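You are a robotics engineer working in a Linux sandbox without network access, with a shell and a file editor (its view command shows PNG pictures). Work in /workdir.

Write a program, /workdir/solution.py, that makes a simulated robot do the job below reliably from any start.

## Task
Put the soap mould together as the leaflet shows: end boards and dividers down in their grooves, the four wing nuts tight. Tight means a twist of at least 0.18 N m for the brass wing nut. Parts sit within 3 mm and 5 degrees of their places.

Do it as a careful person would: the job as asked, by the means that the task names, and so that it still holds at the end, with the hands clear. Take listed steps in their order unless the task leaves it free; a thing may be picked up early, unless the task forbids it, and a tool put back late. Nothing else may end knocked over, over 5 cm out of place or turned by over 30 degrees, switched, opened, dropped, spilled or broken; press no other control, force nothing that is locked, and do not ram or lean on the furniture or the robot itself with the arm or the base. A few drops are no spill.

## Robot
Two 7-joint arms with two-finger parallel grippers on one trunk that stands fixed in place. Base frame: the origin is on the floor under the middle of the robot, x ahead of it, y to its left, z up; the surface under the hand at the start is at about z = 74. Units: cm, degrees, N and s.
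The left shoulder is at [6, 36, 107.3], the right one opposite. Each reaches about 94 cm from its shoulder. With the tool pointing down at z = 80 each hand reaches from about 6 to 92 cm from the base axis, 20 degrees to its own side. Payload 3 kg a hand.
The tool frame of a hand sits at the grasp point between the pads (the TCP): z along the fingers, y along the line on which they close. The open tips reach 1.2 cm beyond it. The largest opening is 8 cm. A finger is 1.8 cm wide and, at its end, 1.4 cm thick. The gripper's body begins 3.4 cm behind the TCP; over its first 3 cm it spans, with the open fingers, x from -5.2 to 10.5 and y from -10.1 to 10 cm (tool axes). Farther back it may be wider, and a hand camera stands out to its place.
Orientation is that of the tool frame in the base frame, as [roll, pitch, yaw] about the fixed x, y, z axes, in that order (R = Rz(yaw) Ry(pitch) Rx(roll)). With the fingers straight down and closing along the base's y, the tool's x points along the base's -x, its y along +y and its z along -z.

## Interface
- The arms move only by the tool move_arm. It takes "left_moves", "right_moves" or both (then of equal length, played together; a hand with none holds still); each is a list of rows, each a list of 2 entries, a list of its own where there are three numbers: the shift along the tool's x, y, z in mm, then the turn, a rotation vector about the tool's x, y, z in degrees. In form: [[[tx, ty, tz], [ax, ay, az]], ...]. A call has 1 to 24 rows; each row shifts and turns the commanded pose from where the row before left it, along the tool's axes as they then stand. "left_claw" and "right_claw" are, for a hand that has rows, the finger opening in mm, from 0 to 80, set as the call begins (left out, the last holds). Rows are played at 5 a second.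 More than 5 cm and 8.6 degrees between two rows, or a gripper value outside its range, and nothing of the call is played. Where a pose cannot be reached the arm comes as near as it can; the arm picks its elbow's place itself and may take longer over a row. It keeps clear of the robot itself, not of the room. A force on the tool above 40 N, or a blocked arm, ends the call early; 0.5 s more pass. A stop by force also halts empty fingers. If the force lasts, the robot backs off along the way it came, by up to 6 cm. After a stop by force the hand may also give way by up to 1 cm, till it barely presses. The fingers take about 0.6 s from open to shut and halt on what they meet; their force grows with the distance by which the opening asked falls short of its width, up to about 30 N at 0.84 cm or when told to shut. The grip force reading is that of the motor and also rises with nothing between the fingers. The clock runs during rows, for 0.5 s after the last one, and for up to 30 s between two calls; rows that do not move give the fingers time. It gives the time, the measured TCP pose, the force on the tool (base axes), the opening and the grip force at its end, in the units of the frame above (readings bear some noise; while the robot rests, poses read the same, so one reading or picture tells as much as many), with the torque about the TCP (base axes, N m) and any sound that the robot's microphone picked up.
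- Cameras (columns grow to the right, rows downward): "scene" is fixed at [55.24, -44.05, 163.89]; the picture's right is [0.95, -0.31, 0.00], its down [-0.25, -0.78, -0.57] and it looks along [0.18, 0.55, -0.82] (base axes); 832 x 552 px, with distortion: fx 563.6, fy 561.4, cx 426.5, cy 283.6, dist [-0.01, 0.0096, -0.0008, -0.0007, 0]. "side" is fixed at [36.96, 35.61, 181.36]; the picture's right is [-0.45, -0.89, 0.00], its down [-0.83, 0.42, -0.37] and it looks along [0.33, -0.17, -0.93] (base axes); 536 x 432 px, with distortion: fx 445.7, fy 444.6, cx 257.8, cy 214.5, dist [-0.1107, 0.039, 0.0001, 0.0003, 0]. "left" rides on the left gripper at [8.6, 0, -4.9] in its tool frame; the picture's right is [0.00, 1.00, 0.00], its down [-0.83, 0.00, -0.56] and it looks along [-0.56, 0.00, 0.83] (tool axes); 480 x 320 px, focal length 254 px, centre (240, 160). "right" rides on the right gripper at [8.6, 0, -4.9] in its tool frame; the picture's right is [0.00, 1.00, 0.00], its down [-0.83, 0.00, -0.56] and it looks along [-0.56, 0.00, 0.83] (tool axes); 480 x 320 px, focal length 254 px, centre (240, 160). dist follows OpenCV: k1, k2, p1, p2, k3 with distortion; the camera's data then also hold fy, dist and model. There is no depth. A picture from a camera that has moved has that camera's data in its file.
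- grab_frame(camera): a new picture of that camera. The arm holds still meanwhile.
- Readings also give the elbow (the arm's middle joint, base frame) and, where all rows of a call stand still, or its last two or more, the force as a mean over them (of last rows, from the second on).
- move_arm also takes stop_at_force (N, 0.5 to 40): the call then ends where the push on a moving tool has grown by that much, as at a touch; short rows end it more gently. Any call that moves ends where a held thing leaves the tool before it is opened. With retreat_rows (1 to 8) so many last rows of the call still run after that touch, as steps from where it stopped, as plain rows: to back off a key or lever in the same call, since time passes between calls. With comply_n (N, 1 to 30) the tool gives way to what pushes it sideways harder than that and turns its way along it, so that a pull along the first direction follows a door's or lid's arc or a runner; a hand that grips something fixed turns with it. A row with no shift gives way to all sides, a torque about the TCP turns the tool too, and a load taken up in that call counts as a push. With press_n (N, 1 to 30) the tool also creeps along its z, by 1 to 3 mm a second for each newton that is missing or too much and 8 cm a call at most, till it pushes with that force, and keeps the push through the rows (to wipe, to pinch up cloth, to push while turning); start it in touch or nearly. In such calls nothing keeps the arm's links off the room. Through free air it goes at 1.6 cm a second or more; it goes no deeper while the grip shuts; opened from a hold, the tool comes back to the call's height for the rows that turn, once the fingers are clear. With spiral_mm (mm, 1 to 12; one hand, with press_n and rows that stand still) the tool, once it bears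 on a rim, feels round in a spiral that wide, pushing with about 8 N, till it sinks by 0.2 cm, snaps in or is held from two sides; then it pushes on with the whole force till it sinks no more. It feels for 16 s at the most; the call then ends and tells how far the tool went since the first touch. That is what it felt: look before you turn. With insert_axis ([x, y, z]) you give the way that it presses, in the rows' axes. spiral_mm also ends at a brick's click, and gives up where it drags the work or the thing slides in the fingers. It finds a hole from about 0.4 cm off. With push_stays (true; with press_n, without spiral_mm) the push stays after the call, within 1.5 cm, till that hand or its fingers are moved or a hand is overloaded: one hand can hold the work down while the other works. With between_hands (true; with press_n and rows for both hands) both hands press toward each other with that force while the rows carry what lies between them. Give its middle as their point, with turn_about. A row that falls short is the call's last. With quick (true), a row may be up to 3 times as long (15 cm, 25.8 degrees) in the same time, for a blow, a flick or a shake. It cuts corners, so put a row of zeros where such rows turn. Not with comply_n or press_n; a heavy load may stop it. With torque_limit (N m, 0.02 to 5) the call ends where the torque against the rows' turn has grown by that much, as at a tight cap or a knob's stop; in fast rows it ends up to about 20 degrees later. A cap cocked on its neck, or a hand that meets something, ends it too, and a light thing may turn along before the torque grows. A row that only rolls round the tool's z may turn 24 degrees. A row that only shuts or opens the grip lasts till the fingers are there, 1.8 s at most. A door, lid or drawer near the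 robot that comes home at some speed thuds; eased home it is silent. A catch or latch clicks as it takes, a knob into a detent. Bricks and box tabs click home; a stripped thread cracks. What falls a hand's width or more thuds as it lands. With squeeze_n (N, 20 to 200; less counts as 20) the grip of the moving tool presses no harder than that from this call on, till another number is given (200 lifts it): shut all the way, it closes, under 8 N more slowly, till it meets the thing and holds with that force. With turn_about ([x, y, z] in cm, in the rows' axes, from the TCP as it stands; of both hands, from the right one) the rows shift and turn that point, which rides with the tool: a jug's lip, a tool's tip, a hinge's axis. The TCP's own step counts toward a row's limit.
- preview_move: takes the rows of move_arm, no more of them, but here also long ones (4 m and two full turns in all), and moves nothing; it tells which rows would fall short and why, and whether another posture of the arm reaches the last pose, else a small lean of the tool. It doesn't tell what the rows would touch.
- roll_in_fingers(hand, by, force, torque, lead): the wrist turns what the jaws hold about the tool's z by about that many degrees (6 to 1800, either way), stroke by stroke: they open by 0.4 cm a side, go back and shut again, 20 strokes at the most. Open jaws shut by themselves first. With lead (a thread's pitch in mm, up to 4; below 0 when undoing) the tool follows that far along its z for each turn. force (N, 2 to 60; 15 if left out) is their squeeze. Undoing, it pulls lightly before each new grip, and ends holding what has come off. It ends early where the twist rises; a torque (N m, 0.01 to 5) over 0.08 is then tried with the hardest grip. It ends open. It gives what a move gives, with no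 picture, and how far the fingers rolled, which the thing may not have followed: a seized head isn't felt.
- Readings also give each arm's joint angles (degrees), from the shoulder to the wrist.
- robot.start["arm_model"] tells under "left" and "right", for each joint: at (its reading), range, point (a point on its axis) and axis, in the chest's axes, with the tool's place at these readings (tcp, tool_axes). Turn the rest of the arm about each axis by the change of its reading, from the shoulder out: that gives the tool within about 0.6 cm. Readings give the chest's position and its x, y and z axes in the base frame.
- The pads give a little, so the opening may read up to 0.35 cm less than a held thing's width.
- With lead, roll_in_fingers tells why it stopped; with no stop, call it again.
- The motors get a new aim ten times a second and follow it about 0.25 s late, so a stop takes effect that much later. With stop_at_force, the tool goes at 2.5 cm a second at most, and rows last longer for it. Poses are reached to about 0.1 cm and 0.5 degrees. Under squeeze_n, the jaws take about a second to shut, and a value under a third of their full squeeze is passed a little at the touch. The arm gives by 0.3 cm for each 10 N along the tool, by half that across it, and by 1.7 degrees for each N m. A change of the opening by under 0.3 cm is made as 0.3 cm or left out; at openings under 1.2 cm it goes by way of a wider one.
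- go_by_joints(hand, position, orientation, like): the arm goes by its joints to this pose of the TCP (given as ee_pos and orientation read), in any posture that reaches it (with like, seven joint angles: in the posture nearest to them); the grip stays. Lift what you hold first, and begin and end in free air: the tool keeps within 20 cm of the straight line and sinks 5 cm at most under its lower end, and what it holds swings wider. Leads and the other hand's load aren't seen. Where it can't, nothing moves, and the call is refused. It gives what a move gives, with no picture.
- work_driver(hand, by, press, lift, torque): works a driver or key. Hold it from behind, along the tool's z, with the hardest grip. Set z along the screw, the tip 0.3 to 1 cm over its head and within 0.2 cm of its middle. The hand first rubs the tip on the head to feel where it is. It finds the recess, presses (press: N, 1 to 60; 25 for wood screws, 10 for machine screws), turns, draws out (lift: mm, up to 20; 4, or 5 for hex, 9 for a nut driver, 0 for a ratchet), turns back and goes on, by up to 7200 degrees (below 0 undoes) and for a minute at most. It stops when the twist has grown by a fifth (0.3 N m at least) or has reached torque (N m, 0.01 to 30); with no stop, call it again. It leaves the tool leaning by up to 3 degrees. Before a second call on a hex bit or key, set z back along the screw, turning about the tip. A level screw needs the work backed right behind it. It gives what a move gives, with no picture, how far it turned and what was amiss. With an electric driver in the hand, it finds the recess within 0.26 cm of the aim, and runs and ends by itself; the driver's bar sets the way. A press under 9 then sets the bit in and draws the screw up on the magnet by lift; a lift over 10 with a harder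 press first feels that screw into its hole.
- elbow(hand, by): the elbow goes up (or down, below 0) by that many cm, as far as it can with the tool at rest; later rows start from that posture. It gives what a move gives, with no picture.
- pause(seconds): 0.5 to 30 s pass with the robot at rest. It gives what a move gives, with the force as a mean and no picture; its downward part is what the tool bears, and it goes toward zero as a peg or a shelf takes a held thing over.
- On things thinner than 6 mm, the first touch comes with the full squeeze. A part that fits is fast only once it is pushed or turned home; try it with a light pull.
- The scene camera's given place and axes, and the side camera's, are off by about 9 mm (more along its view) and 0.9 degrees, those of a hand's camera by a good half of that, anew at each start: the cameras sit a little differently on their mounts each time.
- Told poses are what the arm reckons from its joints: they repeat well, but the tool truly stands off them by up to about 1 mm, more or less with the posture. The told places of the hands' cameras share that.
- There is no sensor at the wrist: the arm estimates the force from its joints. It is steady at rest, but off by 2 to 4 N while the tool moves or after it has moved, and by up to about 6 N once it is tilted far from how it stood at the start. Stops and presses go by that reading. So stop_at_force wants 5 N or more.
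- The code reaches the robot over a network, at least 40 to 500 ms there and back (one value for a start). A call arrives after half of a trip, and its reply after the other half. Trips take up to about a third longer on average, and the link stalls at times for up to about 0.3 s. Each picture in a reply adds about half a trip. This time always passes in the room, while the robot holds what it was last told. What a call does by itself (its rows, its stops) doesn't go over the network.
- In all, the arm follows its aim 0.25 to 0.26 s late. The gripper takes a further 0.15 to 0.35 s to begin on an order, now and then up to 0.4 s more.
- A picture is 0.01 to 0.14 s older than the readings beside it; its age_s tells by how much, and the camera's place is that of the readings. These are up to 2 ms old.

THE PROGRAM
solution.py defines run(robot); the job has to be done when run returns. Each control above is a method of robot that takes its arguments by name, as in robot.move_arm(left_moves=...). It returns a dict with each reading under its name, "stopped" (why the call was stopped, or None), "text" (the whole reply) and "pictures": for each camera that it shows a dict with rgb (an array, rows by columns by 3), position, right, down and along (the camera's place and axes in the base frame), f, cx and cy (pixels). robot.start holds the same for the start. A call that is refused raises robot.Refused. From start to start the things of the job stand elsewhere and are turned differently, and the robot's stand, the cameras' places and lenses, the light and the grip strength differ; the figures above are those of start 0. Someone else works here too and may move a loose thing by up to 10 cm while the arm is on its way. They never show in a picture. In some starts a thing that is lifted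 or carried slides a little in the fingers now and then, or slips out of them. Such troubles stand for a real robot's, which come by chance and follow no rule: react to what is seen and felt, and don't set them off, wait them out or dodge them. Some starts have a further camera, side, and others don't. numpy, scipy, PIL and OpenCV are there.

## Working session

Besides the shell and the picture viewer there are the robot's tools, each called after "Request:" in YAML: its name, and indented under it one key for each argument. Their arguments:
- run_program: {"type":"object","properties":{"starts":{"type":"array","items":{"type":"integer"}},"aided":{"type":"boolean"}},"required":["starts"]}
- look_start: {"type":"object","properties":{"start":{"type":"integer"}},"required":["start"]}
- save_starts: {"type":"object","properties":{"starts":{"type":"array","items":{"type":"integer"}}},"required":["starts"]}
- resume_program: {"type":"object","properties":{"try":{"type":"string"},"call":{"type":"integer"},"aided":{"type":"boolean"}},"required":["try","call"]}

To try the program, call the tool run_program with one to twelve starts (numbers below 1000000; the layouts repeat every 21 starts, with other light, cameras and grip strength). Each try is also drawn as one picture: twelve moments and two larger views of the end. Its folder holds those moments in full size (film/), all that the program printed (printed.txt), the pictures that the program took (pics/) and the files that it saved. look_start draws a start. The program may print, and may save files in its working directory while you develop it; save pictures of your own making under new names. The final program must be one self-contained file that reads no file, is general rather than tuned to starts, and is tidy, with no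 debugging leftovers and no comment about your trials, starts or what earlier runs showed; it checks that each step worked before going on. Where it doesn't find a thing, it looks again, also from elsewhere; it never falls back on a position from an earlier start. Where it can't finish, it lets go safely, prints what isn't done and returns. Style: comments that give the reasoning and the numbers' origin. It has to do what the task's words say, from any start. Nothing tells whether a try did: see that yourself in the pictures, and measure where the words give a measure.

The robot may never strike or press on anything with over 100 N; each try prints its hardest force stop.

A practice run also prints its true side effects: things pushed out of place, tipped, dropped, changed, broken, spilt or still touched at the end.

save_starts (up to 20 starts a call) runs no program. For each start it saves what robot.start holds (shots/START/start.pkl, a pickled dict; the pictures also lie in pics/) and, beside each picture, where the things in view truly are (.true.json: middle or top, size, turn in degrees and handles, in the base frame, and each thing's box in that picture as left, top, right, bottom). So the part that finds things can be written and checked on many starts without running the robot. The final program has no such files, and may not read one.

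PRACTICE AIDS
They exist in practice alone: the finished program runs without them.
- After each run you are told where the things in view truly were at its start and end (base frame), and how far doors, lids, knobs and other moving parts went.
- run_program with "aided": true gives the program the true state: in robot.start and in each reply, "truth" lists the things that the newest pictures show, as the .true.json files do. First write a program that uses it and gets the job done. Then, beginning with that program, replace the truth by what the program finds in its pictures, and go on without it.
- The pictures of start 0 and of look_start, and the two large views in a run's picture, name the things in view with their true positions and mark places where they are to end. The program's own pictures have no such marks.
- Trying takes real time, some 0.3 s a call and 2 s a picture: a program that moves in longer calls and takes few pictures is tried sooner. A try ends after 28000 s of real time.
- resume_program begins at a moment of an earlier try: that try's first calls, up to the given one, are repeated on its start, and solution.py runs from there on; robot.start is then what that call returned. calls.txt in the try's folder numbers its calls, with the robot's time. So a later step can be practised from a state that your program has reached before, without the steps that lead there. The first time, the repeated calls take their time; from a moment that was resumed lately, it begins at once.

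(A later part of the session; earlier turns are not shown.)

```bash
cd /workdir && cat src/h_job.py
```

```text
# ---------------------------------------------------------------- handling
def between_pads(shape, pose):
    """The pose in the tool frame once the pads have centred a thing and turned it square to them."""
    axis = pose.R[:, np.abs(pose.R[1]).argmax()]
    pose = Pose(R=turn(np.degrees(np.cross(axis * np.sign(axis[1]), [0, 1, 0])))) @ pose
    return pose.shifted([0, -pose(shape.middle)[1], 0])


def resting(shape, xy, R, level=TABLE):
    """The pose, turned by R, at which a shape's middle is over xy and its lowest point at that level."""
    lowest = (np.concatenate(shape.corners) @ R[2]).min()
    return Pose(np.append(xy - (R @ shape.middle)[:2], level - lowest), R)


def skimming(point, R, level=TABLE):
    """The tool's pose that has a low point between the pads, their lowest corner 0.8 mm over that level."""
    height = level + 0.08 - 1.25 * R[2, 2] + 0.9 * abs(R[2, 0])
    # The more the hand leans, the nearer the point has to be to that corner.
    x = -np.clip(1.2 * R[2, 0], -0.6, 0.6)
    return Pose(point - R @ [x, 0, (point[2] - height - x * R[2, 0]) / R[2, 2]], R)


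class Grip:
    """The tool's pose in a thing's frame, and the thing's width between the pads."""

    def __init__(self, pose, width, play=0.6, spread=0.0):
        self.pose, self.width, self.spread = pose, width, spread
        # Under 1.2 cm the fingers go by way of a wider opening.
        self.opening = min(max(width + 2 * play, 1.4), 8.0)

    def holds(self, opening):
        """The pads give, so the opening reads up to 0.35 cm less than the width."""
        return max(self.width - 0.37 - self.spread, 0.1) < opening < self.width + 0.15 + self.spread


class Hands:
    """Takes, carries and sets down things."""

    def __init__(self, robot):
        self.arms = self.left, self.right = Arm(robot, 'left'), Arm(robot, 'right')
        self.bench = Bench()
        self.tried = []

    def use(self, arm):
        """The arms work one at a time; the other waits beside the robot."""
        for other in self.arms:
            other.skyline = max([SKYLINE] + [solid[:, 2].max() for thing in self.bench.scene() for solid in thing.solids()])
            if other is not arm or arm.astray:
                other.park()
        return arm

    @staticmethod
    def can_come_down(arm, relief, poses, opening, strained=False):
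        """For each pose, whether the arm reaches it and the hand has room on its way down to it."""
        able = relief.admits(poses, opening) if poses else np.zeros(0, bool)
        for rise in (0.0, 9.0):
            if able.any():
                q, stretch = arm.kinematics.solve([pose.raised(rise) for pose in itertools.compress(poses, able)])
                able[able] = arm.kinematics.within(q, stretch, strained) & relief.admits_arm(arm.kinematics.forearm(q))
        return able

    def untried_first(self, thing, grips):
        """If a thing still lies where it was gripped before, that grip did not work."""
        return sorted(grips, key=lambda grip: sum((thing.pose @ grip.pose).near(pose, 1.0, 12.0) for pose in self.tried))

    def choose(self, thing, grips, goals, arms, strained=False):
        """The first grip, with an arm and a goal, that serves both to take the thing and to put it there."""
        relief = Relief(self.bench, [thing])
        for grip, arm in itertools.product(self.untried_first(thing, grips), arms):
            if self.can_come_down(arm, relief, [thing.pose @ grip.pose], grip.opening, strained)[0]:
                for first in range(0, len(goals), 200):
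                    some = goals[first:first + 200]
                    able = self.can_come_down(arm, relief, [goal @ grip.pose for goal in some], grip.opening)
                    if able.any():
                        return arm, grip, some[able.argmax()]
        return None

    def sees(self, arm, things, freedom=STANDING, view=None):
        """Fits things to a new picture; someone may have moved them since they were last seen."""
        poses = [thing.pose for thing in things]
        share = fit(things, [view or arm.look()], self.bench.scene(arm.name), freedom, SEARCHING[1:])
        if share > (STILL_THERE if things[0].pose.near(poses[0], 0.4, 3.0) else FOUND):
            return True
        for thing, pose in zip(things, poses):
            thing.pose = pose
        return False

    def relook(self, arm, things, freedom=STANDING, view=None):
        if not self.sees(arm, things, freedom, view):
            raise Failed(f'the {things[0].shape.name} is not where it was')

    def lower(self, arm, goal, within=0.3):
        """Straight to a pose that should be free, feeling for what may be in the way."""
        arm.move(goal, step=0.5, settle=1, stop_at_force=10)
        if arm.pose.distance(goal) > within:
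            raise Failed(f'the {arm.name} hand met something at {np.round(arm.pose.p, 1)}')

    def close_on(self, arm, things, grip):
        """Grips the first of some things that stand together."""
        thing = things[0]
        # From 6 cm up the camera sees the thing ahead of the fingers.
        self.use(arm).travel((thing.pose @ grip.pose).raised(6), claw=grip.opening)
        view = arm.look()
        if thing.racked:
            self.relook(arm, self.bench.rack(), view=view)
        self.relook(arm, things, view=view)
        goal = thing.pose @ grip.pose
        self.tried.append(goal)
        # The last stretch runs along the pads, for a board that leans.
        closing = goal.R[:, 1]
        arm.move(goal.shifted(4 * unit(UP - closing[2] * closing)))
        self.lower(arm, goal)
        arm.hold = grip
        # A finger that passes between a nut's wings is pushed up; in small steps the arm has time to give.
        for opening in (2.2, 1.8, 1.4) if grip.spread else ():
            arm.grip(opening, rows=2)
        if not grip.holds(arm.grip(0, rows=6)) or arm.stopped:
            raise Failed(f'the fingers missed the {thing.shape.name}')

    def take(self, arm, thing, grip):
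        self.close_on(arm, [thing], grip)
        view = arm.look()
        held = view.tool.inverse() @ thing.pose
        arm.load, arm.origin = thing, thing.pose
        thing.pose = arm.gripped = held if grip.spread else between_pads(thing.shape, held)
        thing.holder, thing.racked = arm.name, False
        arm.sighted = self.sight(arm, view, arm.gripped)[0]

    def sight(self, arm, view, guess):
        """The load's pose in the tool frame as one picture gives it, and the share of edges met."""
        thing = Thing(arm.load.shape, guess)
        thing.holder = arm.name
        scene = [other for other in self.bench.scene(arm.name) if other is not arm.load]
        share = fit([thing], [view], scene, (0.4, 0.03, 0.4, 0.3, 3.0, 0.3), (0.6, 0.3, 0.15, 0.15))
        return thing.pose, share

    def release(self, arm):
        """Lets go and rises till the camera sees the thing."""
        thing = arm.load
        thing.pose = arm.look().tool @ thing.pose
        thing.holder = arm.load = None
        arm.grip(arm.hold.opening)
        arm.hold = None
        arm.move(arm.aim.raised(7), step=2.0)

    def check_load(self, arm, view):
        """Measures how the load lies in the fingers: it can slide between the pads and pivot on them."""
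        thing = arm.load
        if not arm.hold.holds(arm.opening):
            raise Failed(f'the {thing.shape.name} slipped out of the fingers')
        sighted, share = self.sight(arm, view, arm.sighted)
        change = sighted @ arm.sighted.inverse()
        corners = arm.gripped(np.concatenate(thing.shape.corners))
        print('    slid', thing.shape.name, round(share, 2), np.abs(change(corners) - corners).max(0), change.p, turn_vector(change.R))
        if thing.shape is SIDE and np.abs(change(corners) - corners).max() > 0.15:
            arm.gripped, arm.sighted = change @ arm.gripped, sighted
        thing.pose = arm.gripped
        fit([thing], [view], self.bench.scene(arm.name), (0.01, 0.03, 0.01, 0.3, 0.05, 0.3))

    def put_down(self, arm, goal):
        """Sets the load on the table."""
        tool = goal @ arm.hold.pose
        arm.travel(tool.raised(2))
        self.check_load(arm, arm.look())
        # It may hang a little lower in the fingers than it was taken.
        self.lower(arm, tool, within=1.0)
        self.release(arm)

    def carry(self, thing, grips, goals, strained=False):
        """Moves a thing to the first of these places on the table that it can get to; returns the arm, if any."""
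        plan = self.choose(thing, grips, goals, self.arms, strained)
        if plan:
            self.take(plan[0], thing, plan[1])
            self.put_down(plan[0], plan[2])
        return plan and plan[0]

    def slide(self, arm, things, grip, poses):
        """Leads the first of some things along the table through these poses; True if they are then seen."""
        self.close_on(arm, things, grip)
        # The route holds only if no one has moved them meanwhile.
        if things[0].pose.near(poses[0], 1.0, 4.0):
            for first in range(1, len(poses), 8):
                arrived = arm.play([pose @ grip.pose for pose in poses[first:first + 8]])
                led = arm.pose @ grip.pose.inverse()
                place_together(things, standing(*led.p[:2], led.yaw))
                if not (arrived and self.sees(arm, things) and things[0].pose.near(led, 1.5, 6.0)):
                    break
        arm.grip(grip.opening)
        arm.hold = None
        arm.move(arm.aim.raised(8), step=2.5)
        return self.sees(arm, things)

    def let_go(self):
        """After a mishap: what is still held goes back where it came from, and the hands rise clear."""
        for arm in self.arms:
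            arm.aim = arm.look().tool
            if arm.load and arm.hold.holds(arm.opening):
                goal = arm.origin @ arm.load.pose.inverse()
                try:
                    arm.travel(goal.raised(2.5))
                    arm.move(goal, step=0.3, settle=1, stop_at_force=8)
                except Failed as reason:
                    print(f'Letting go here: {reason}.')
            if arm.load:
                arm.load.holder, arm.load.pose, arm.load = None, arm.origin, None
            if arm.hold:
                arm.grip(arm.hold.opening)
                arm.hold = None
            if arm.aim.p[2] < arm.skyline + 8:
                arm.move(arm.aim.at_height(arm.skyline + 9), step=1.5)

    def line_up(self, arm, place):
        """Brings the load to the pose that `place` gives for each new picture."""
        for _ in range(4):
            view = arm.look()
            self.check_load(arm, view)
            want = place(view) @ arm.load.pose.inverse()
            corners = np.concatenate(arm.load.solids())
            error = np.abs(want(corners) - view.tool(corners)).max(0)
            print('    line_up', error)
            # The arm's own friction leaves about 0.5 mm.
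            if (error < [0.07, 0.07, 0.12]).all():
                break
            arm.move(want @ view.tool.inverse() @ arm.aim, settle=1)
```

```bash
cd /workdir && cat src/g_plan.py src/b_arm.py
```

```text
# ---------------------------------------------------------------- room for the hand
def body_points():
    """The hand behind its fingers, in the tool frame, 3 mm larger than it measures in pictures."""
    angle = np.arange(0, 2 * np.pi, 0.3)
    wrist = [np.c_[5.5 * np.cos(angle), 5.5 * np.sin(angle), 0 * angle - back] for back in (11, 15, 20, 25)]
    outline = [(-2.0, -3.1, 10.6), (2.0, -3.1, 10.6), (3.4, -4.8, 10.6), (9.9, -4.8, 4.6), (11.2, -6.7, 4.6),
               (-2.0, -3.1, 10.6), (-3.4, -4.8, 10.6), (-2.8, -4.4, 2.1), (-5.4, -4.4, 2.1), (-5.5, -8.0, 2.1)]
    faces = [patch([x0, -min(y0, y1), z0], [x1 - x0, 0, z1 - z0], [0, 2 * min(y0, y1), 0], 0.9)
             for k, ((x0, z0, y0), (x1, z1, y1)) in enumerate(zip(outline, outline[1:])) if k != 4]
    return np.concatenate(wrist + faces)


BODY = body_points()


def hand_points(opening):
    outline = [(0.0, 1.25), (1.4, 1.25), (1.55, -0.6), (3.4, -3.4)]
    faces = [patch([-0.9, side * (opening / 2 + y0), z0], [0, side * (y1 - y0), z1 - z0], [1.8, 0, 0], 0.5)
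             for side in (1, -1) for (y0, z0), (y1, z1) in zip(outline, outline[1:])]
    return np.concatenate(faces + [BODY])


class Relief:
    """How high things stand over each cell of the table; they count 3 mm wider than they are."""

    def __init__(self, bench, without=()):
        self.grid = bench.fine
        heights = np.float32(bench.backdrop)
        solids = [solid for thing in bench.scene() if thing not in without for solid in thing.solids()]
        for solid in sorted(solids, key=lambda solid: solid[:, 2].max()):
            cv2.fillConvexPoly(heights, cv2.convexHull(self.grid.cells(solid)[:, ::-1].copy()), solid[:, 2].max())
        self.heights = cv2.dilate(heights, cv2.getStructuringElement(cv2.MORPH_ELLIPSE, (3, 3)))
        # The points on the forearm lie up to 4 cm apart.
        self.wide = cv2.dilate(heights, cv2.getStructuringElement(cv2.MORPH_ELLIPSE, (19, 19)))
        self.room = ndimage.distance_transform_edt(self.heights < TABLE + 0.1) * self.grid.cell

    def at(self, values, points):
        return values[tuple(np.moveaxis(self.grid.cells(points), -1, 0))]

    def admits(self, poses, opening):
        """Whether the hand can come straight down to each pose."""
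        points = hand_points(opening)
        placed = np.array([pose(points) for pose in poses])
        return (placed[..., 2] > self.at(self.heights, placed) - 0.02).all(1)

    def admits_arm(self, points):
        return (points[..., 2] > self.at(self.wide, points)).all(1)


# ---------------------------------------------------------------- a route for the base
def on_base(states, local):
    """Where a point of the base lies when the base has this x, y and yaw."""
    x, y, yaw = np.moveaxis(np.asarray(states), -1, 0)
    c, s = np.cos(np.radians(yaw)), np.sin(np.radians(yaw))
    return np.stack([x + c * local[0] - s * local[1], y + s * local[0] + c * local[1]], -1)


def base_distance(states, xy):
    """How far a place lies from the base in each of these states."""
    local = on_base(states * [0, 0, -1], np.moveaxis(xy[..., :2] - states[..., :2], -1, 0))
    return np.linalg.norm(np.maximum(np.abs(local) - np.array(BASE_SIZE[:2]) / 2, 0), axis=-1)


def spare_reach(states, task):
    """By how much the hands, with their fingers straight down, reach all their points."""
    return Kinematics.UPRIGHT_REACH - np.maximum.reduce([arm.kinematics.radius(on_base(states, p)) for arm, p in task])


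class BaseRoute:
    """Slides the base, in thought, to where the hands reach their work on it.

    A state is the base's x, y and yaw. A task lists pairs of an arm and a point of the base for it to reach.
    """

    TURN = 4.0

    def __init__(self, bench, arms):
        self.bench, self.arms = bench, arms
        self.here = bench.state
        self.nuts = [nut.middle for nut in bench.loose(NUT)]
        self.relief = Relief(bench, bench.mould() + bench.loose(NUT))

    @staticmethod
    def nearest(states, distance):
        """The least that a function of places gives along the base's rim."""
        half = np.array(BASE_SIZE[:2]) / 2
        rim = [half * [t, s] for s in (-1, 1) for t in np.linspace(-1, 1, 25)]
        rim += [half * [s, t] for s in (-1, 1) for t in np.linspace(-1, 1, 11)]
        return reduce(np.minimum, (distance(on_base(states, point)) for point in rim))

    def gaps(self, states):
        """From the base's rim to the nearest big thing, to the table's edge and to the nearest nut."""
        nuts = [base_distance(states, nut) - NUT_SPAN / 2 for nut in self.nuts]
        return (self.nearest(states, lambda xy: self.relief.at(self.relief.room, xy)),
                self.nearest(states, self.bench.inside), reduce(np.minimum, nuts, np.full(states.shape[:-1], 20.0)))

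    def spare_room(self, states, points):
        """How far the base stays from these points of a hand and its arm, with 2 cm in hand."""
        free = np.ones(self.bench.fine.shape, bool)
        free[tuple(self.bench.fine.cells(points[points[:, 2] < SKYLINE + 0.5]).T)] = False
        room = ndimage.distance_transform_edt(free) * self.bench.fine.cell
        return self.nearest(states, lambda xy: self.relief.at(room, xy)) - 2.0

    @staticmethod
    def price(room, edge, nuts):
        """What a cm of the way costs: more through a narrow gap, or where a nut has to be put aside first."""
        return 1 + 8 * ramp(room, 2.5, 0.5) + 2 * ramp(nuts, 1.5, 0.3) + 100 * ramp(np.minimum(room, edge), 0.5, -0.5)

    def steered(self, wishes):
        """The cheapest route with a side as a firm handle, as (arm, grip, states).

        A wish is a weight and a function that gives, for states, the cm to spare.
        """
        grips = [Grip(side_seat(k) @ grip.pose, grip.width, 0.4) for k in self.bench.seated(SIDE) for grip in top_grips(SIDE)[:2]]
        steps = np.arange(-34, 13), np.arange(-38, 39), np.arange(-120, 121, self.TURN)
        offsets = np.stack(np.meshgrid(*steps, indexing='ij'), -1)
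        states, away = self.here + offsets, np.abs(offsets / [1, 1, self.TURN]).max(-1)
        room, edge, nuts = self.gaps(states)
        price = self.price(room, edge, nuts)
        # Reach to spare and room around the mould are worth a longer way.
        lack = sum(weight * np.maximum(1.0 - spare, 0) + 6 * np.maximum(3.0 - spare, 0)
                   for weight, spare in ((weight, wish(states)) for weight, wish in wishes))
        lack += 6 * np.maximum(4 - room, 0) + 8 * np.maximum(3 - edge, 0) + np.maximum(6 - nuts, 0) + 5 * price
        # From a tight spot the first steps may have to be tight too.
        free = (np.minimum(room, edge) > 0.5) | (away <= 4)
        routes = []
        for arm, grip in itertools.product(self.arms, grips):
            hand = on_base(states, grip.pose.p)
            usable = free & arm.kinematics.reaches_upright(hand, states[..., 2] + grip.pose.tool_yaw)
            if usable[away == 0]:
                cost, before = self.costs(usable, price, (away == 0)[usable].argmax())
                total = cost + lack[usable]
                nodes = [total.argmin()]
                while before[nodes[-1]] >= 0:
                    nodes.append(before[nodes[-1]])
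                # The steps of the grid are smoothed out.
                path = ndimage.uniform_filter1d(np.pad(states[usable][nodes[::-1]], [(1, 1), (0, 0)], 'edge'), 3, axis=0)
                routes.append((total.min(), arm, grip, path))
        return min(routes, key=lambda route: route[0])[1:] if routes else None

    def costs(self, usable, price, start):
        """The cost of getting to each usable state, and the state before it."""
        number = np.where(usable, usable.cumsum().reshape(usable.shape) - 1, -1)
        links = []
        for step in itertools.product((-1, 0, 1), repeat=3):
            others = ndimage.shift(number, step, order=0, cval=-1)
            both = usable & (others >= 0)
            # A turn counts as the way of a point 10 cm from the middle.
            length = np.linalg.norm(np.multiply(step, [1, 1, 10 * np.radians(self.TURN)]))
            links.append((number[both], others[both], length * price[both]))
        rows, columns, lengths = map(np.concatenate, zip(*links))
        return dijkstra(sparse.csr_matrix((lengths, (rows, columns))), indices=start, return_predecessors=True)

    def trailing(self, handle, shift):
        """The states that the base goes through when one point of it is dragged along a line.

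        It turns like a trailer; its feet rub at about 13.5 cm from its middle.
        """
        path, step = [self.here], shift / 8
        for _ in range(8):
            lever = on_base(path[-1], handle) - path[-1][:2]
            angle = (lever[0] * step[1] - lever[1] * step[0]) / (13.5 ** 2 + lever @ lever)
            path.append(path[-1] + [*(step + angle * lever[::-1] * [1, -1]), np.degrees(angle)])

    def dragged(self, task):
        """Pulls of 6 cm by a stud, as (stud, states), those first that bring the task nearest."""
        pulls = [(stud, self.trailing(stud, shift)) for stud in STUDS for shift in circle(0, 0, 6.0)]
        paths = np.array([path for _, path in pulls])
        gain = spare_reach(paths[:, -1], task) - spare_reach(self.here, task)
        # A far stud wants a leaning hand.
        lean = [max(0, -max(spare_reach(self.here, [(arm, stud)]) for arm in self.arms)) for stud, _ in pulls]
        merit = gain - 0.3 * self.price(*self.gaps(paths[:, 1:])).mean(1) - 0.2 * np.array(lean)
        return [pulls[k] for k in np.argsort(-merit) if gain[k] > 0.5 and merit[k] > -6]


# ---------------------------------------------------------------- one arm
# The tallest thing in the work area is a divider in the mould.
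SKYLINE = FLOOR + DIVIDER_SIZE[2] + TAB_HEIGHT


def line(start, goal, step=4.5, swing=8.0, twist=None, level=True):
    """Poses along a straight line; `twist` is the whole turn about the vertical.

    With `level` the hand's lean turns with it, so that what it holds stays upright.
    Without, the lean keeps its bearing, which is what keeps far poses within reach.
    """
    twist = wrap(goal.tool_yaw - start.tool_yaw) if twist is None else twist
    carry = twist if level else 0.0
    lean, last_lean = start.tool_lean, turn([0, 0, -carry]) @ goal.tool_lean
    angle = np.hypot(twist, np.linalg.norm(last_lean - lean)) + 0.3 * min(abs(twist), np.linalg.norm(last_lean - lean))
    count = max(1, int(np.ceil(max(np.linalg.norm(goal.p - start.p) / step, angle / swing))))
    return [Pose(start.p + t * (goal.p - start.p),
                 turn(turn([0, 0, t * carry]) @ (lean + t * (last_lean - lean))) @ down(start.tool_yaw + t * twist))
            for t in np.arange(1, count + 1) / count]


class Arm:
    """Moves one hand. Rows are relative, so the commanded pose is kept here as `aim`."""

    def __init__(self, robot, name):
        self.robot, self.name = robot, name
        start = robot.start
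        chest = Pose(start['chest position'], np.array(start['chest axes']).T)
        self.kinematics = Kinematics(start['arm_model'][name], chest)
        self.camera = Camera()
        self.load = self.hold = self.gripped = self.sighted = self.origin = None
        self.bias, self.skyline = np.zeros(3), SKYLINE
        self.read(start)
        self.look()
        self.aim = self.pose

    def read(self, reply):
        name = self.name
        R = Rotation.from_euler('xyz', reply[name + '_orientation'], degrees=True).as_matrix()
        self.told = np.array(reply[name + '_ee_pos'])
        self.pose = Pose(self.told + self.bias, R)
        self.joints = np.array(reply[name + '_joint angles'])
        self.opening = reply[name + '_opening']
        self.force = np.array(reply[name + '_contact_force'])
        self.torque = np.array(reply[name + '_wrist_torque'])
        self.stopped = reply['stopped']

    def look(self):
        """A picture. Its camera data give the tool's pose more finely than the readings do."""
        picture = self.robot.grab_frame(camera=self.name)['pictures'][self.name]
        view = View(picture, self.camera, self.opening)
        self.pose = view.tool
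        self.bias += 0.3 * (view.tool.p - self.told - self.bias)
        return view

    def play(self, poses, claw=None, **options):
        """One row for each pose. Returns False if the robot ended the rows early."""
        if claw is not None:
            options[self.name + '_claw'] = 10.0 * claw
        for first in range(0, len(poses), 24):
            rows = []
            for pose in poses[first:first + 24]:
                step = self.aim.inverse() @ pose
                # The robot takes shifts in tenths of a mm; what is rounded off goes into the next row.
                shift, angles = np.round(10 * step.p, 1), np.round(turn_vector(step.R), 2)
                rows.append([shift.tolist(), angles.tolist()])
                self.aim = self.aim @ Pose(shift / 10, turn(angles))
            self.read(self.robot.move_arm(**{self.name + '_moves': rows}, **options))
            if self.stopped:
                self.aim = self.pose
                return False
        return True

    def move(self, goal, step=4.5, swing=8.0, settle=0, **options):
        return self.play(line(self.aim, goal, step, swing) + [goal] * settle, **options)

    def roll(self, angle):
        """About the fingers' own axis, for which a row may be 24 degrees long."""
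        count = int(abs(angle) / 23) + 1
        return self.play([self.aim @ Pose(R=turn([0, 0, angle * min(k + 1, count) / count])) for k in range(count + 1)])

    def first_yaw(self, p):
        """The yaw, over p, from which the wrist has its whole range left for tightening."""
        arm = self.kinematics
        return heading(p - arm.shoulder) + max(arm.spin * arm.low[6], arm.spin * arm.high[6]) - 4

    def turn_left(self):
        """How much farther the wrist can turn the tightening way."""
        arm = self.kinematics
        return arm.spin * self.joints[6] - min(arm.spin * arm.low[6], arm.spin * arm.high[6])

    def screw(self, axis, angle, sink=0.0, **options):
        """Clockwise about the vertical through a point."""
        count = int(np.ceil(angle / 8))
        return self.play([Pose(axis - sink * t * UP, turn([0, 0, -angle * t])) @ self.aim.shifted(-axis)
                          for t in np.arange(1, count + 1) / count], **options)

    def twist_to(self, goal):
        """The turn about the vertical that gets there without passing the wrist's end stop."""
        arm = self.kinematics
        ends = [arm.spin * arm.wrist_angle(x.p, x.tool_yaw) + heading(x.p - arm.shoulder) for x in (self.aim, goal)]
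        return ends[1] - ends[0]

    def clear_height(self, poses):
        """The TCP's height at which the hand and its load pass 1.3 cm over everything, turned as in these poses."""
        points = np.concatenate([hand_points(self.opening)] + (self.load.solids() if self.load else []))
        return self.skyline + 1.3 - min((points @ pose.R[2]).min() for pose in poses)

    def travel(self, goal, claw=None):
        """Up to a clear height, across, and straight down."""
        # A board or side stays as it hangs, unless it is to be tipped.
        level = self.load and self.load.shape is not NUT and abs(self.aim.R[2, 2] - goal.R[2, 2]) < 0.03
        way = dict(twist=self.twist_to(goal), level=level)
        height = self.clear_height([self.aim] + line(self.aim, goal, **way))
        start, end = (x.at_height(max(x.p[2], height)) for x in (self.aim, goal))
        poses = line(self.aim, start, 2.5) if start.p[2] > self.aim.p[2] + 0.01 else []
        poses += line(start, end, **way)
        descent = line(end, goal, 2.5) if end.p[2] > goal.p[2] + 0.01 else []
        if np.linalg.norm(goal.tool_lean) < 18:
            self.play(poses + [end] + descent + descent[-1:], claw)
        elif self.play(poses + [end], claw):
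            # Behind a leaning hand the forearm comes low, and lower still with a drooping elbow.
            if abs(self.joints[2]) > 8:
                self.read(self.robot.elbow(hand=self.name, by=10))
            self.play(descent + [goal])
        if not self.pose.near(goal, 1.5, 3.0):
            self.aim = self.pose
            raise Failed(f'the {self.name} arm did not get to {np.round(goal.p, 1)}: {self.stopped}')
        # After a stop `aim` is only as good as a reading, and a slight twist in it adds up over a long
        # way. In free air the tool stands within 1.2 mm of its true aim, which tells that error.
        shift, angles = self.pose.p - self.aim.p, turn_vector(self.pose.R @ self.aim.R.T)
        if np.linalg.norm(shift) > 0.12:
            self.aim = Pose(self.pose.p, turn(0.5 * angles) @ self.aim.R)

    def grip(self, opening, rows=4):
        self.play([self.aim] * rows, claw=opening)
        return self.opening

    @property
    def astray(self):
        """Whether the elbow has drifted so far that a shoulder joint may come to its end."""
        return self.joints[1] < 0 or abs(self.joints[2]) > 40

    def park(self):
        """Out of the other arm's way, with the elbow up and the upper arm leaning forward."""
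        place = Pose([62.0, 56.0 * np.sign(self.kinematics.shoulder[1]), 100.0], down(0))
        if self.aim.distance(place) > 0.5:
            top = self.aim.at_height(max(self.aim.p[2], self.skyline + 9))
            self.play(line(self.aim, top, 2.5) + line(top, place, twist=self.twist_to(place), level=False))
        if self.astray or self.pose.distance(place) > 1.0:
            like = self.kinematics.solve([place])[0][0]
            self.read(self.robot.go_by_joints(hand=self.name, position=place.p.tolist(),
                                              orientation=[180.0, 0.0, 180.0], like=like.tolist()))
            self.aim = place
```

```bash
cd /workdir && cat src/f_bench.py; ls runs/041_start1 | head -100 | tr '\n' ' '; cat dev/x8.py dev/harness.py
```

```text
# ---------------------------------------------------------------- what stands where
# The share of met edges is 0.8 or more for a part that is there, and mostly under 0.5 for a wrong guess.
FOUND = 0.62
# Less will do for a part that turns out to be just where it was; an empty place gives under 0.3.
STILL_THERE = 0.45
HALF_TURN = Pose.flat(0, 0, 0, 180)
PARTS = {BASE: 1, BLOCK: 1, SIDE: 2, END: 2, DIVIDER: 4, NUT: 4}
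STUDS = np.array([[x, y, STUD_HEIGHT] for x in (-STUD_X, STUD_X) for y in (-STUD_Y, STUD_Y)])


def standing(x, y, yaw):
    return Pose.flat(x, y, TABLE, yaw)


def side_seat(k):
    """In the base's frame; the grooves face inward."""
    return Pose.flat(0, (-STUD_Y, STUD_Y)[k], BASE_SIZE[2], 180 * k)


def board_seat(k):
    return Pose([GROOVE_X[k], 0, BASE_SIZE[2]])


def nut_seats(k):
    """A nut may point any way on its stud, and be up to 7 mm short of the rim."""
    return [Pose.flat(*STUDS[k, :2], RIM - TABLE + 0.2, yaw) for yaw in range(0, 180, 15)]


def slot(k):
    return Pose([SLOT_X[k], 0, SLOT_FLOOR])


def circle_points(radius):
    return np.insert(circle(0, 0, radius), 2, 0, axis=1)


class Bench:
    """The table and the things on it."""

    def __init__(self):
        self.coarse, self.fine = Grid(0.5), Grid(0.2)
        self.things = []
        self.front = self.right = self.left = self.backdrop = None

    def all(self, shape):
        return [thing for thing in self.things if thing.shape is shape]

    def loose(self, shape):
        return [thing for thing in self.all(shape) if thing.seat is None]

    def seated(self, shape):
        return {thing.seat: thing for thing in self.all(shape) if thing.seat is not None}

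    def missing(self, shape):
        return PARTS[shape] - len(self.all(shape))

    def at(self, pose):
        return any(np.linalg.norm(thing.pose.p - pose.p) < 1.5 for thing in self.things)

    @property
    def base(self):
        return next(iter(self.all(BASE)), None)

    @property
    def block(self):
        return next(iter(self.all(BLOCK)), None)

    @property
    def state(self):
        """The base's x, y and yaw."""
        return np.append(self.base.pose.p[:2], self.base.pose.yaw)

    def scene(self, holder=None):
        return [t for t in self.things if t.holder in (None, holder)]

    def mould(self):
        """The base and what has been put on it."""
        return [self.base] + [t for t in self.things if t.seat is not None]

    def rack(self):
        """The block and the boards that are still in it."""
        return self.all(BLOCK) + [t for t in self.things if t.racked]

    def inside(self, xy):
        """How far a place lies inside the table's edges."""
        x, y = xy[..., 0], xy[..., 1]
        return np.minimum.reduce([x - self.front, y - self.right, self.left - y])

    def find_table(self, views):
        """Its edges, where the grey top gives way to the orange floor, and the things along its back."""
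        grid = self.fine
        filled = evidence(views, 'filled', TABLE, grid)
        xs, ys = grid.xy[:, 0, 0], grid.xy[0, :, 1]
        bare_rows = np.median(filled[:, np.abs(ys - 5) < 45], axis=1) < -0.5
        self.front = xs[bare_rows.argmax()]
        strip = filled[(xs > self.front + 3) & (xs < self.front + 18)]
        bare_columns = ndimage.binary_opening(np.percentile(strip, 30, axis=0) < -0.8, np.ones(10))
        self.right, self.left = ys[bare_columns][[0, -1]]
        # The leaflet leans back by 30 degrees from its white lower edge; the job's parts end at about x = 90.
        white = ndimage.binary_opening(evidence(views, 'board top', TABLE, grid) > 0, np.ones((3, 30)))
        behind = np.maximum.accumulate(white & (grid.xy[..., 0] > 88), axis=0)
        behind = ndimage.binary_dilation(behind, np.ones((5, 15))) | (grid.xy[..., 0] > 106)
        self.backdrop = TABLE + np.minimum(behind * 1.5 + behind.cumsum(0) * grid.cell / np.tan(np.radians(30)), 28)

    def places(self, views, material, z, shape, place, yaws, count):
        """Where a shape may be, going by where its material shows at height z."""
        grid = self.coarse if shape.high[0] > 10 else self.fine
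        seen = evidence(views, material, z, grid, self.scene())
        # A side may stand out over the table's edge; the yellow tape along that edge would pass for brass.
        seen = np.where(self.inside(grid.xy) > {SIDE: -3.0, NUT: 2.8}.get(shape, 0.0), seen, np.float32(0))
        found = candidates(shape.corners, place, seen, grid, 1.0 if shape is NUT else 1.5, yaws, count)
        return [pose for score, pose in found if score > 0.25]

    def add(self, shape, poses, views, freedom=STANDING, reaches=SEARCHING, others=(), least=FOUND):
        """Takes the guess that fits the views best as a new thing, if any fits and one is missing."""
        if not self.missing(shape):
            return None
        things = [Thing(shape, pose) for pose in poses]
        shares = [fit([thing], views, self.scene() + list(others), freedom, reaches) for thing in things]
        best = things[np.argmax(shares)]
        print('  add', shape.name, best.middle, np.round(shares, 2))
        if max(shares) < least or any(np.linalg.norm(t.middle - best.middle) < 1.5 for t in self.things):
            return None
        self.things.append(best)
        return best

    def locate_mould(self, views, mould):
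        """Moves the base, and what was on it when last seen, to where the views show it, the same way round."""
        base = mould[0]
        last = base.pose

        def guesses():
            yield from [last] if last else []
            for z in (TABLE + 1, RIM - 2):
                yield from self.places(views, 'filled', z, BASE, standing, np.arange(0, 180, 2), 3)
        parts = [(thing.shape, last.inverse() @ thing.pose) for thing in mould[1:]]
        # A side may have got on to its studs unnoticed.
        builds = [parts] + [parts + [(SIDE, side_seat(k))] for k in (0, 1) if last and len(parts) < 2]
        for pose in guesses():
            if last and abs(wrap(pose.yaw - last.yaw)) > 90:
                pose = pose @ HALF_TURN
            groups = [[Thing(BASE, pose)] + [Thing(shape, pose @ place) for shape, place in build] for build in builds]
            shares = [fit(group, views, self.things, reaches=SEARCHING) for group in groups]
            print('  base', pose.p, np.round(shares, 2))
            if max(shares) > FOUND:
                base.pose = last or Pose()
                return place_together(mould, groups[np.argmax(shares)][0].pose)
        raise Failed('the base was not found')

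    def follow_mould(self, views, holder):
        """Finds the mould again while a hand holds a part."""
        known, mould = self.things, self.mould()
        self.things = [thing for thing in known if thing.holder == holder]
        try:
            self.locate_mould(views, mould)
        finally:
            self.things = known

    def find_block(self, views, last):
        """The light tops of its boards give it away; with few of them left, its own outline does."""
        def boards(pose):
            return [Thing(shape, pose @ slot(k)) for k, shape in enumerate(BOARDS)]

        def guesses():
            yield from [last] if last else []
            seen = evidence(views, 'board top', TABLE + SLOT_FLOOR + END_SIZE[2], self.fine, self.scene())
            seen[self.inside(self.fine.xy) <= 0] = 0
            solids = [board.solids()[0] for board in boards(Pose())]
            yield from (pose for _, pose in candidates(solids, standing, seen, self.fine, 1.5, np.arange(0, 180, 3), 3))
            yield from self.places(views, 'filled', TABLE + 1.5, BLOCK, standing, np.arange(0, 180, 2), 5)
        for pose in guesses():
            if block := self.add(BLOCK, [pose], views, others=boards(pose)):
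                every = boards(block.pose)
                for board in every:
                    others = [b for b in every if b is not board and not self.at(b.pose)]
                    if found := self.add(board.shape, [board.pose], views, IN_SLOT, SEARCHING[1:], others):
                        found.racked = True
                return

    def find_seated(self, views, shape, seats, before):
        """Parts of this shape in their seats, which are given by their numbers in the base's frame.

        `before` is what was on the base when it was last seen.
        """
        others = [thing for thing in before if shape is SIDE and thing.shape is not SIDE]
        for k, poses in seats.items():
            least = STILL_THERE if any(thing.shape is shape and thing.seat == k for thing in before) else FOUND
            self.add(shape, [self.base.pose @ pose for pose in poses], views, SEATED, SEARCHING[2:], others, least)
            for thing in self.loose(shape):
                if self.sits(thing, k):
                    thing.seat = k

    def sits(self, thing, k, within=0.28):
        """Whether a part is down in that seat; the task allows 3 mm. A nut need only be on its stud."""
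        place = self.base.pose.inverse() @ thing.pose
        if thing.shape is NUT:
            return np.linalg.norm(place.p[:2] - STUDS[k, :2]) < 0.4 and place.lean < 8
        seat = side_seat(k) if thing.shape is SIDE else board_seat(k)
        return np.linalg.norm(place.p - seat.p) < within and place.lean < 2.5

    def find_all(self, views):
        """Works out afresh where every part is, whatever has happened to it."""
        mould, last_block = self.mould() if self.base else [Thing(BASE, None)], self.block and self.block.pose
        known, self.things = self.things, []
        if self.front is None:
            self.find_table(views)
        try:
            self.locate_mould(views, mould)
        except Failed:
            self.things = known
            raise
        self.things, pose = mould[:1], mould[0].pose
        rim = np.linspace([-11, -0.3, SIDE_SIZE[2]], [11, -0.3, SIDE_SIZE[2]], 12)
        seats = {k: [side_seat(k)] for k in (0, 1) if coverage(views, 'beech top', (pose @ side_seat(k))(rim)) > 0.5}
        self.find_seated(views, SIDE, seats, mould[1:])
        framed = len(self.mould()) == 3
        grooves = {shape: {k: [board_seat(k)] for k in range(6) if framed and BOARDS[k] is shape} for shape in (DIVIDER, END)}
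        for shape, seats in grooves.items():
            self.find_seated(views, shape, seats, mould[1:])
        if framed:
            brass = [coverage(views, 'brass', pose(stud + circle_points(0.6))) for stud in STUDS]
            self.find_seated(views, NUT, {k: nut_seats(k) for k in range(4) if brass[k] > 0.2}, mould[1:])
        self.find_block(views, last_block)
        if self.missing(SIDE):
            for pose in self.places(views, 'beech top', TABLE + SIDE_SIZE[2], SIDE, standing, np.arange(0, 180, 1.5), 4):
                self.add(SIDE, [pose, pose @ HALF_TURN], views)
        self.find_nuts(views)
        for shape, seats in grooves.items():
            while self.missing(shape) and self.find_fallen(views, shape):
                # It may have hidden one that is in its grooves.
                self.find_seated(views, shape, seats, mould[1:])

    def find_fallen(self, views, shape):
        """A board that lies or leans anyhow, on the table or on the other things."""
        def known_ground(points):
            return (self.inside(points) > 0) & (self.backdrop[tuple(np.moveaxis(self.fine.cells(points), -1, 0))] < TABLE + 0.1)
        grid = self.coarse
        points = np.stack([grid.points(TABLE + 0.2 + grid.cell * k) for k in range(-1, 32)], 2)
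        votes = unexplained(views, shape, self.scene(), points, known_ground)
        votes[~known_ground(points) | (points[..., 2] < TABLE)] = -2
        poses = plate_poses(shape, votes, points[0, 0, 0], grid.cell)
        # An end board is the same either way up.
        flip = Pose([0, 0, shape.high[2]], turn([180, 0, 0]))
        poses = [pose @ flip if shape is END and pose.lean > 90 else pose for pose in poses]
        return poses and self.add(shape, poses, views, ANYHOW)

    def find_nuts(self, views, expected=()):
        def guesses():
            yield from expected
            yield from self.places(views, 'brass', TABLE + 0.6, NUT, lying_nut, np.arange(0, 360, 12), 8)
            yield from self.places(views, 'brass', TABLE + 1.0, NUT, standing, np.arange(0, 180, 12), 8)
        for pose in guesses() if self.missing(NUT) else ():
            x, y, _ = Thing(NUT, pose).middle
            self.add(NUT, [lying_nut(x, y, pose.yaw, rest) for rest in NUT_RESTS] + [standing(x, y, pose.yaw)], views)
            if not self.missing(NUT):
                break
calls.txt film film.png fit_0213.jpg fit_0217.jpg fit_0264.jpg fit_0268.jpg fit_0271.jpg fit_0280.jpg fit_0284.jpg fit_0288.jpg fit_0294.jpg fit_0298.jpg fit_0300.jpg fit_0301.jpg fit_0303.jpg fit_0305.jpg fit_0310.jpg fit_0311.jpg fit_0314.jpg fit_0318.jpg fit_0320.jpg fit_0321.jpg fit_0323.jpg fit_0325.jpg fit_0330.jpg fit_0331.jpg fit_0333.jpg fit_0337.jpg fit_0339.jpg fit_0340.jpg fit_0342.jpg fit_0344.jpg fit_0349.jpg fit_0350.jpg fit_0352.jpg fit_0398.jpg fit_0402.jpg fit_0406.jpg fit_0415.jpg fit_0419.jpg fit_0424.jpg fit_0431.jpg fit_0476.jpg fit_0480.jpg fit_0484.jpg fit_0491.jpg fit_0536.jpg fit_0587.jpg fit_0637.jpg log.txt pics printed.txt solution.py state_170.pkl state_208.pkl state_221.pkl state_260.pkl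 state_331.pkl state_355.pkl state_394.pkl state_434.pkl state_472.pkl state_494.pkl state_531.pkl state_541.pkl state_582.pkl state_592.pkl state_632.pkl survey_208.pkl survey_260.pkl survey_394.pkl survey_472.pkl survey_531.pkl survey_582.pkl survey_632.pkl v_0213.png v_0213_0.pkl v_0217.png v_0217_0.pkl v_0264.png v_0264_0.pkl v_0268.png v_0268_0.pkl v_0271.png v_0271_0.pkl v_0271_1.pkl v_0280.png v_0280_0.pkl v_0284.png v_0284_0.pkl v_0288.png v_0288_0.pkl v_0288_1.pkl v_0294.png v_0294_0.pkl v_0294_1.pkl v_0298.png v_0298_0.pkl v_0300.png def boards_only(job):
    job.fit_nuts=lambda:None
    def left(): return [f'{s.name}' for s in(SIDE,END,DIVIDER) if len(job.bench.seated(s))<PARTS[s]]
    job.left_to_do=left
def run(robot):
    job=begin(robot,'/workdir/runs/037_start1/state_170.pkl')
    for a in job.arms: a.skyline=SKYLINE
    Job.fit_nuts=lambda s:None
    Job.left_to_do=lambda job:[f'{s.name}' for s in(SIDE,END,DIVIDER) if len(job.bench.seated(s))<PARTS[s]]
    try: job.finish()
    except Exception: print(traceback.format_exc()[-700:])


# ================= dev harness
import pickle,sys,os,time,io
np.set_printoptions(precision=2,suppress=True,linewidth=200)
class Proxy:
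    def __init__(s,robot,n=0): s.r=robot; s.n=n; s.start=robot.start; s.Refused=robot.Refused; s.clock=0; s.truth={}
    def __getattr__(s,k):
        f=getattr(s.r,k)
        def g(**kw):
            s.n+=1; out=f(**kw); s.clock=out.get('clock',s.clock); s.last=out
            if k=='move_arm': s.lastmove=out
            return out
        return g
SHAPES=dict(BASE=BASE,SIDE=SIDE,END=END,DIVIDER=DIVIDER,NUT=NUT,BLOCK=BLOCK)
class Pk(pickle.Pickler):
    def persistent_id(s,o):
        if isinstance(o,Proxy): return 'robot'
        if isinstance(o,Shape): return [k for k,v in SHAPES.items() if v is o][0]
        if isinstance(o,type) and globals().get(o.__name__) is o and o.__module__==__name__: return 'class:'+o.__name__
        if isinstance(o,Grid): return 'grid:%r'%o.cell
class Un(pickle.Unpickler):
    def persistent_load(s,i):
        if i=='robot': return PROXY
        if i.startswith('class:'): return globals()[i[6:]]
        if i.startswith('grid:'): return Grid(float(i[5:]))
        return SHAPES[i]
def dump(o,f):
    with open(f,'wb') as fh: Pk(fh).dump(o)
def load(f): return Un(open(f,'rb')).load()
def checkpoint(job,tag=''):
    dump((job,PROXY.n),f'state_{PROXY.n}.pkl'); print(f'[checkpoint {PROXY.n} t={PROXY.clock}] {tag}')
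def begin(robot,state=None):
    global PROXY
    PROXY=Proxy(robot)
    if state:
        job,PROXY.n=load(state); return job
    return Job(PROXY)
import traceback
VERBOSE=True; OVERLAY=True; DUMP=True
def pstr(p): return f'{p.p} r{turn_vector(p.R if p.R[2,2]>-0.3 else p.R@np.diag([-1.,1,-1]))}'
_play=Arm.play
def play(self,poses,claw=None,**o):
    ok=_play(self,poses,claw,**o)
    if VERBOSE: print(f'{PROXY.n} t{PROXY.clock} {self.name[0]} {sys._getframe(1).f_code.co_name}<{sys._getframe(2).f_code.co_name} n{len(poses)} p{self.pose.p} e{self.pose.p-poses[-1].p} F{self.force} Tz{self.torque[2]} o{self.opening} q{self.joints.round().astype(int).tolist()}'.replace(', ',',')+(f' STOP {self.stopped[:70]}' if self.stopped else '')+''.join(' SOUND '+l for l in PROXY.lastmove['text'].split('\n') if 'sound' in l.lower() or 'hear' in l.lower()))
    if ok and self.pose.distance(poses[-1])>0.7: print('SHORT',self.joints,PROXY.lastmove['text'][:700])
    return ok
Arm.play=play
_fit=fit
def fit(things,views,scene,freedom=STANDING,reaches=TRACKING):
    if len(views)==1 and DUMP:
        v=views[0]; v2=object.__new__(View); v2.__dict__={k:x for k,x in v.__dict__.items() if k not in('colours','materials','clear','dbg')}
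        v2.rgb=None; blob=io.BytesIO(); Pk(blob).dump((things,v2,scene,freedom,reaches))
        if not hasattr(v,'saved'): v.saved=PROXY.n; v.count=0; cv2.imwrite(f'v_{v.saved:04d}.png',v.rgb[...,::-1])
        open(f'v_{v.saved:04d}_{v.count}.pkl','wb').write(blob.getvalue()); v.count+=1
    before=things[0].pose; sh=_fit(things,views,scene,freedom,reaches); t=things[0]
    if len(views)==1:
        if VERBOSE: print(f'    fit {t.shape.name}{"+%d"%(len(things)-1) if len(things)>1 else ""} {"held" if t.holder else ""} share {sh:.2f} {pstr(t.pose)} d{t.pose.p-before.p} {turn_vector(t.pose.R@before.R.T)}')
        if OVERLAY:
            v=views[0]
            if not hasattr(v,'dbg'): v.dbg=cv2.resize(v.rgb,None,fx=2,fy=2,interpolation=cv2.INTER_CUBIC); v.num=PROXY.n
            for th in things:
                i,o,g=edge_offsets(v,th,[x for x in scene if x not in things]+things,0.2)
                for p,oo in zip(v.project(th.seen_from(v)(th.shape.points[i])),o):
                    cv2.circle(v.dbg,tuple(np.round((p+.5)*2-.5).astype(int)),1,(0,255,0) if abs(oo)<1.5 else (255,0,255),-1)
            cv2.imwrite(f'fit_{v.num:04d}.jpg',v.dbg[...,::-1])
    return sh
_find_all=Bench.find_all
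def find_all(self,views):
    strip=[]
    for v in views:
        v2=object.__new__(View); v2.__dict__={k:x for k,x in v.__dict__.items() if k not in('colours','materials','clear','dbg')}; strip.append(v2)
    dump((strip,self),f'survey_{PROXY.n}.pkl'); t0=time.process_time()
    try: _find_all(self,views)
    finally: print(f'survey {PROXY.n} took {time.process_time()-t0:.1f}',[(t.shape.name,t.seat,t.middle.round(1).tolist()) for t in self.things])
Bench.find_all=find_all
def _wrap(name):
    f=getattr(Job,name)
    def g(self,*a,**k):
        print(f'== {name} {PROXY.n} t={PROXY.clock}',[x.shape.name if isinstance(x,Thing) else x.name if isinstance(x,(Arm,Shape)) else x for x in a if isinstance(x,(Thing,Arm,int,Shape))])
        if name in('mount_sides','insert_boards','fit_nuts','survey') and PROXY.n>5: dump((self,PROXY.n),f'state_{PROXY.n}.pkl')
        return f(self,*a,**k)
    setattr(Job,name,g)
for _n in 'move_board make_room survey slide find_mould mount_sides insert_boards fit_nuts take insert move_nut start_thread screw_down let_go'.split(): _wrap(_n)
_print=print; _LOG=None
def print(*a,**k):
    global _LOG
    if _LOG is None: _LOG=open('log.txt','w')
    _print(*a,file=_LOG,flush=True)
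    if a and isinstance(a[0],str) and (a[0].startswith('[') or a[0].startswith('!')) or sys._getframe(1).f_code.co_name in('run','finish','let_go'): _print(*a,f'({PROXY.n})')
```

```bash
cd /workdir && dev/lg 041_start1 285 296 | cut -c1-220; dev/lg 041_start1 420 432 | cut -c1-220; python3 -c "
import cv2,numpy as np
fs=['0284','0288','0424','0431','0484','0491']
ims=[cv2.resize(cv2.imread(f'runs/041_start1/fit_{f}.jpg'),(640,427)) for f in fs]
cv2.imwrite('/tmp/m.png',np.vstack([np.hstack(ims[i:i+2]) for i in (0,2,4)]))"
```

```text
285 t535.3 r t<put_down n24 p[67.29 -25.21 91.91] e[0.02 0.05 0.14] F[1.5 0. -1.2] Tz-0.04 o3.09
287 t538.4 r t<put_down n5 p[67.26 -25.22 82.62] e[-0.01 0.04 0.08] F[2.4 -0.7 -0.4] Tz0.15 o3.09
 fit divider held share 1.00 [4.06 -0.02 5.34] r[0.1 50.81 -0.04] d[0.02 -0. -0.03] [-0. 0.86 -0.03]
 slid divider 1.0 [0.05 0. 0.05] [-0.06 0. 0.03] [-0. 0.86 -0.03]
 fit divider held share 1.00 [4.04 -0.02 5.38] r[0.1 50.07 -0.02] d[-0. -0.02 -0.] [0.08 -0. -0.06]
289 t540.8 r m<lower n6 p[67.23 -25.22 80.63] e[-0.05 0.05 0.1] F[1.2 -0.4 -0.2] Tz0.17 o3.09
291 t543.2 r grip<release n4 p[67.23 -25.21 80.64] e[-0.04 0.05 0.1] F[1.2 -0.3 0.] Tz0.17 o4.68
292 t544.8 r m<release n4 p[67.2 -25.24 87.61] e[-0.07 0.02 0.07] F[2.5 1.1 -1.] Tz0.04 o4.68
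== take 292 t=544.8 ['right', 'end board']
293 t550.2 r t<close_on n22 p[85. -20.26 85.93] e[-0.01 0.02 0.1] F[-0.8 1.4 0.6] Tz-0.11 o1.68
 fit slotted block+3 share 0.89 [82.5 -29.93 74.] r[0. 0. 74.92] d[-0.03 0.03 -0.03] [0. 0. -0.13]
 fit end board share 1.00 [85.04 -20.25 74.75] r[-0.14 -0.2 75.03] d[0.02 0. -0.04] [-0. 0. 0.36]
295 t551.8 r m<close_on n1 p[85.07 -20.22 83.81] e[0.05 0.04 0.05] F[-0.2 1. -0.3] Tz-0.18 o1.68
296 t554.4 r m<lower n9 p[85.02 -20.21 79.86] e[-0. 0.04 0.1] F[-0.9 1.4 0.6] Tz0.01 o1.68
421 t795.4 l t<put_down n29 p[66.29 -24. 89.64] e[-0.12 -0. -0.08] F[-0.9 -0.4 -0.9] Tz0.03 o0.4
423 t798.6 l t<put_down n5 p[66.31 -24.01 80.74] e[-0.1 -0.01 -0.08] F[-1.5 0.7 -0.6] Tz-0.16 o0.4
 fit divider held share 0.65 [2.6 -0.02 4.28] r[-39.62 39.69 -83.6] d[-0.09 -0. 0.14] [0.02 -0.2 -0.03]
 slid divider 0.65 [0.1 0. 0.14] [-0.07 -0. 0.13] [0.02 -0.2 -0.03]
 fit divider held share 0.75 [2.81 -0.02 4.33] r[-39.37 39.48 -83.71] d[0. -0.02 0.] [0.02 -0. -0.13]
425 t800.9 l m<lower n5 p[66.44 -24.01 78.86] e[0.03 -0.01 0.05] F[-0.4 -0.2 -0.3] Tz0.05 o0.4
427 t803.3 l grip<release n4 p[66.44 -23.99 78.85] e[0.04 0.01 0.03] F[-0.3 -0.4 0.1] Tz0.04 o1.81
428 t805.1 l m<release n4 p[66.43 -23.97 85.83] e[0.03 0.03 0.01] F[-0.6 2.1 -0.6] Tz-0.11 o1.81
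== take 428 t=805.1 ['right', 'divider']
429 t811.0 l park<use n21 p[62.1 55.91 99.97] e[0.1 -0.09 -0.03] F[-2.6 -0.9 -0.5] Tz0.09 o1.81
430 t816.5 r t<close_on n24 p[68.05 -23.92 86.21] e[0.05 0.08 -0.11] F[-0.6 1. 1.] Tz0.03 o1.6
 fit divider share 0.19 [67.99 -23.99 73.92] r[0.14 -0.03 89.61] d[-0. -0.01 -0.] [0. -0. -0.37]
Looking again: the divider is not where it was.
== let_go 431 t=816.5 []
```

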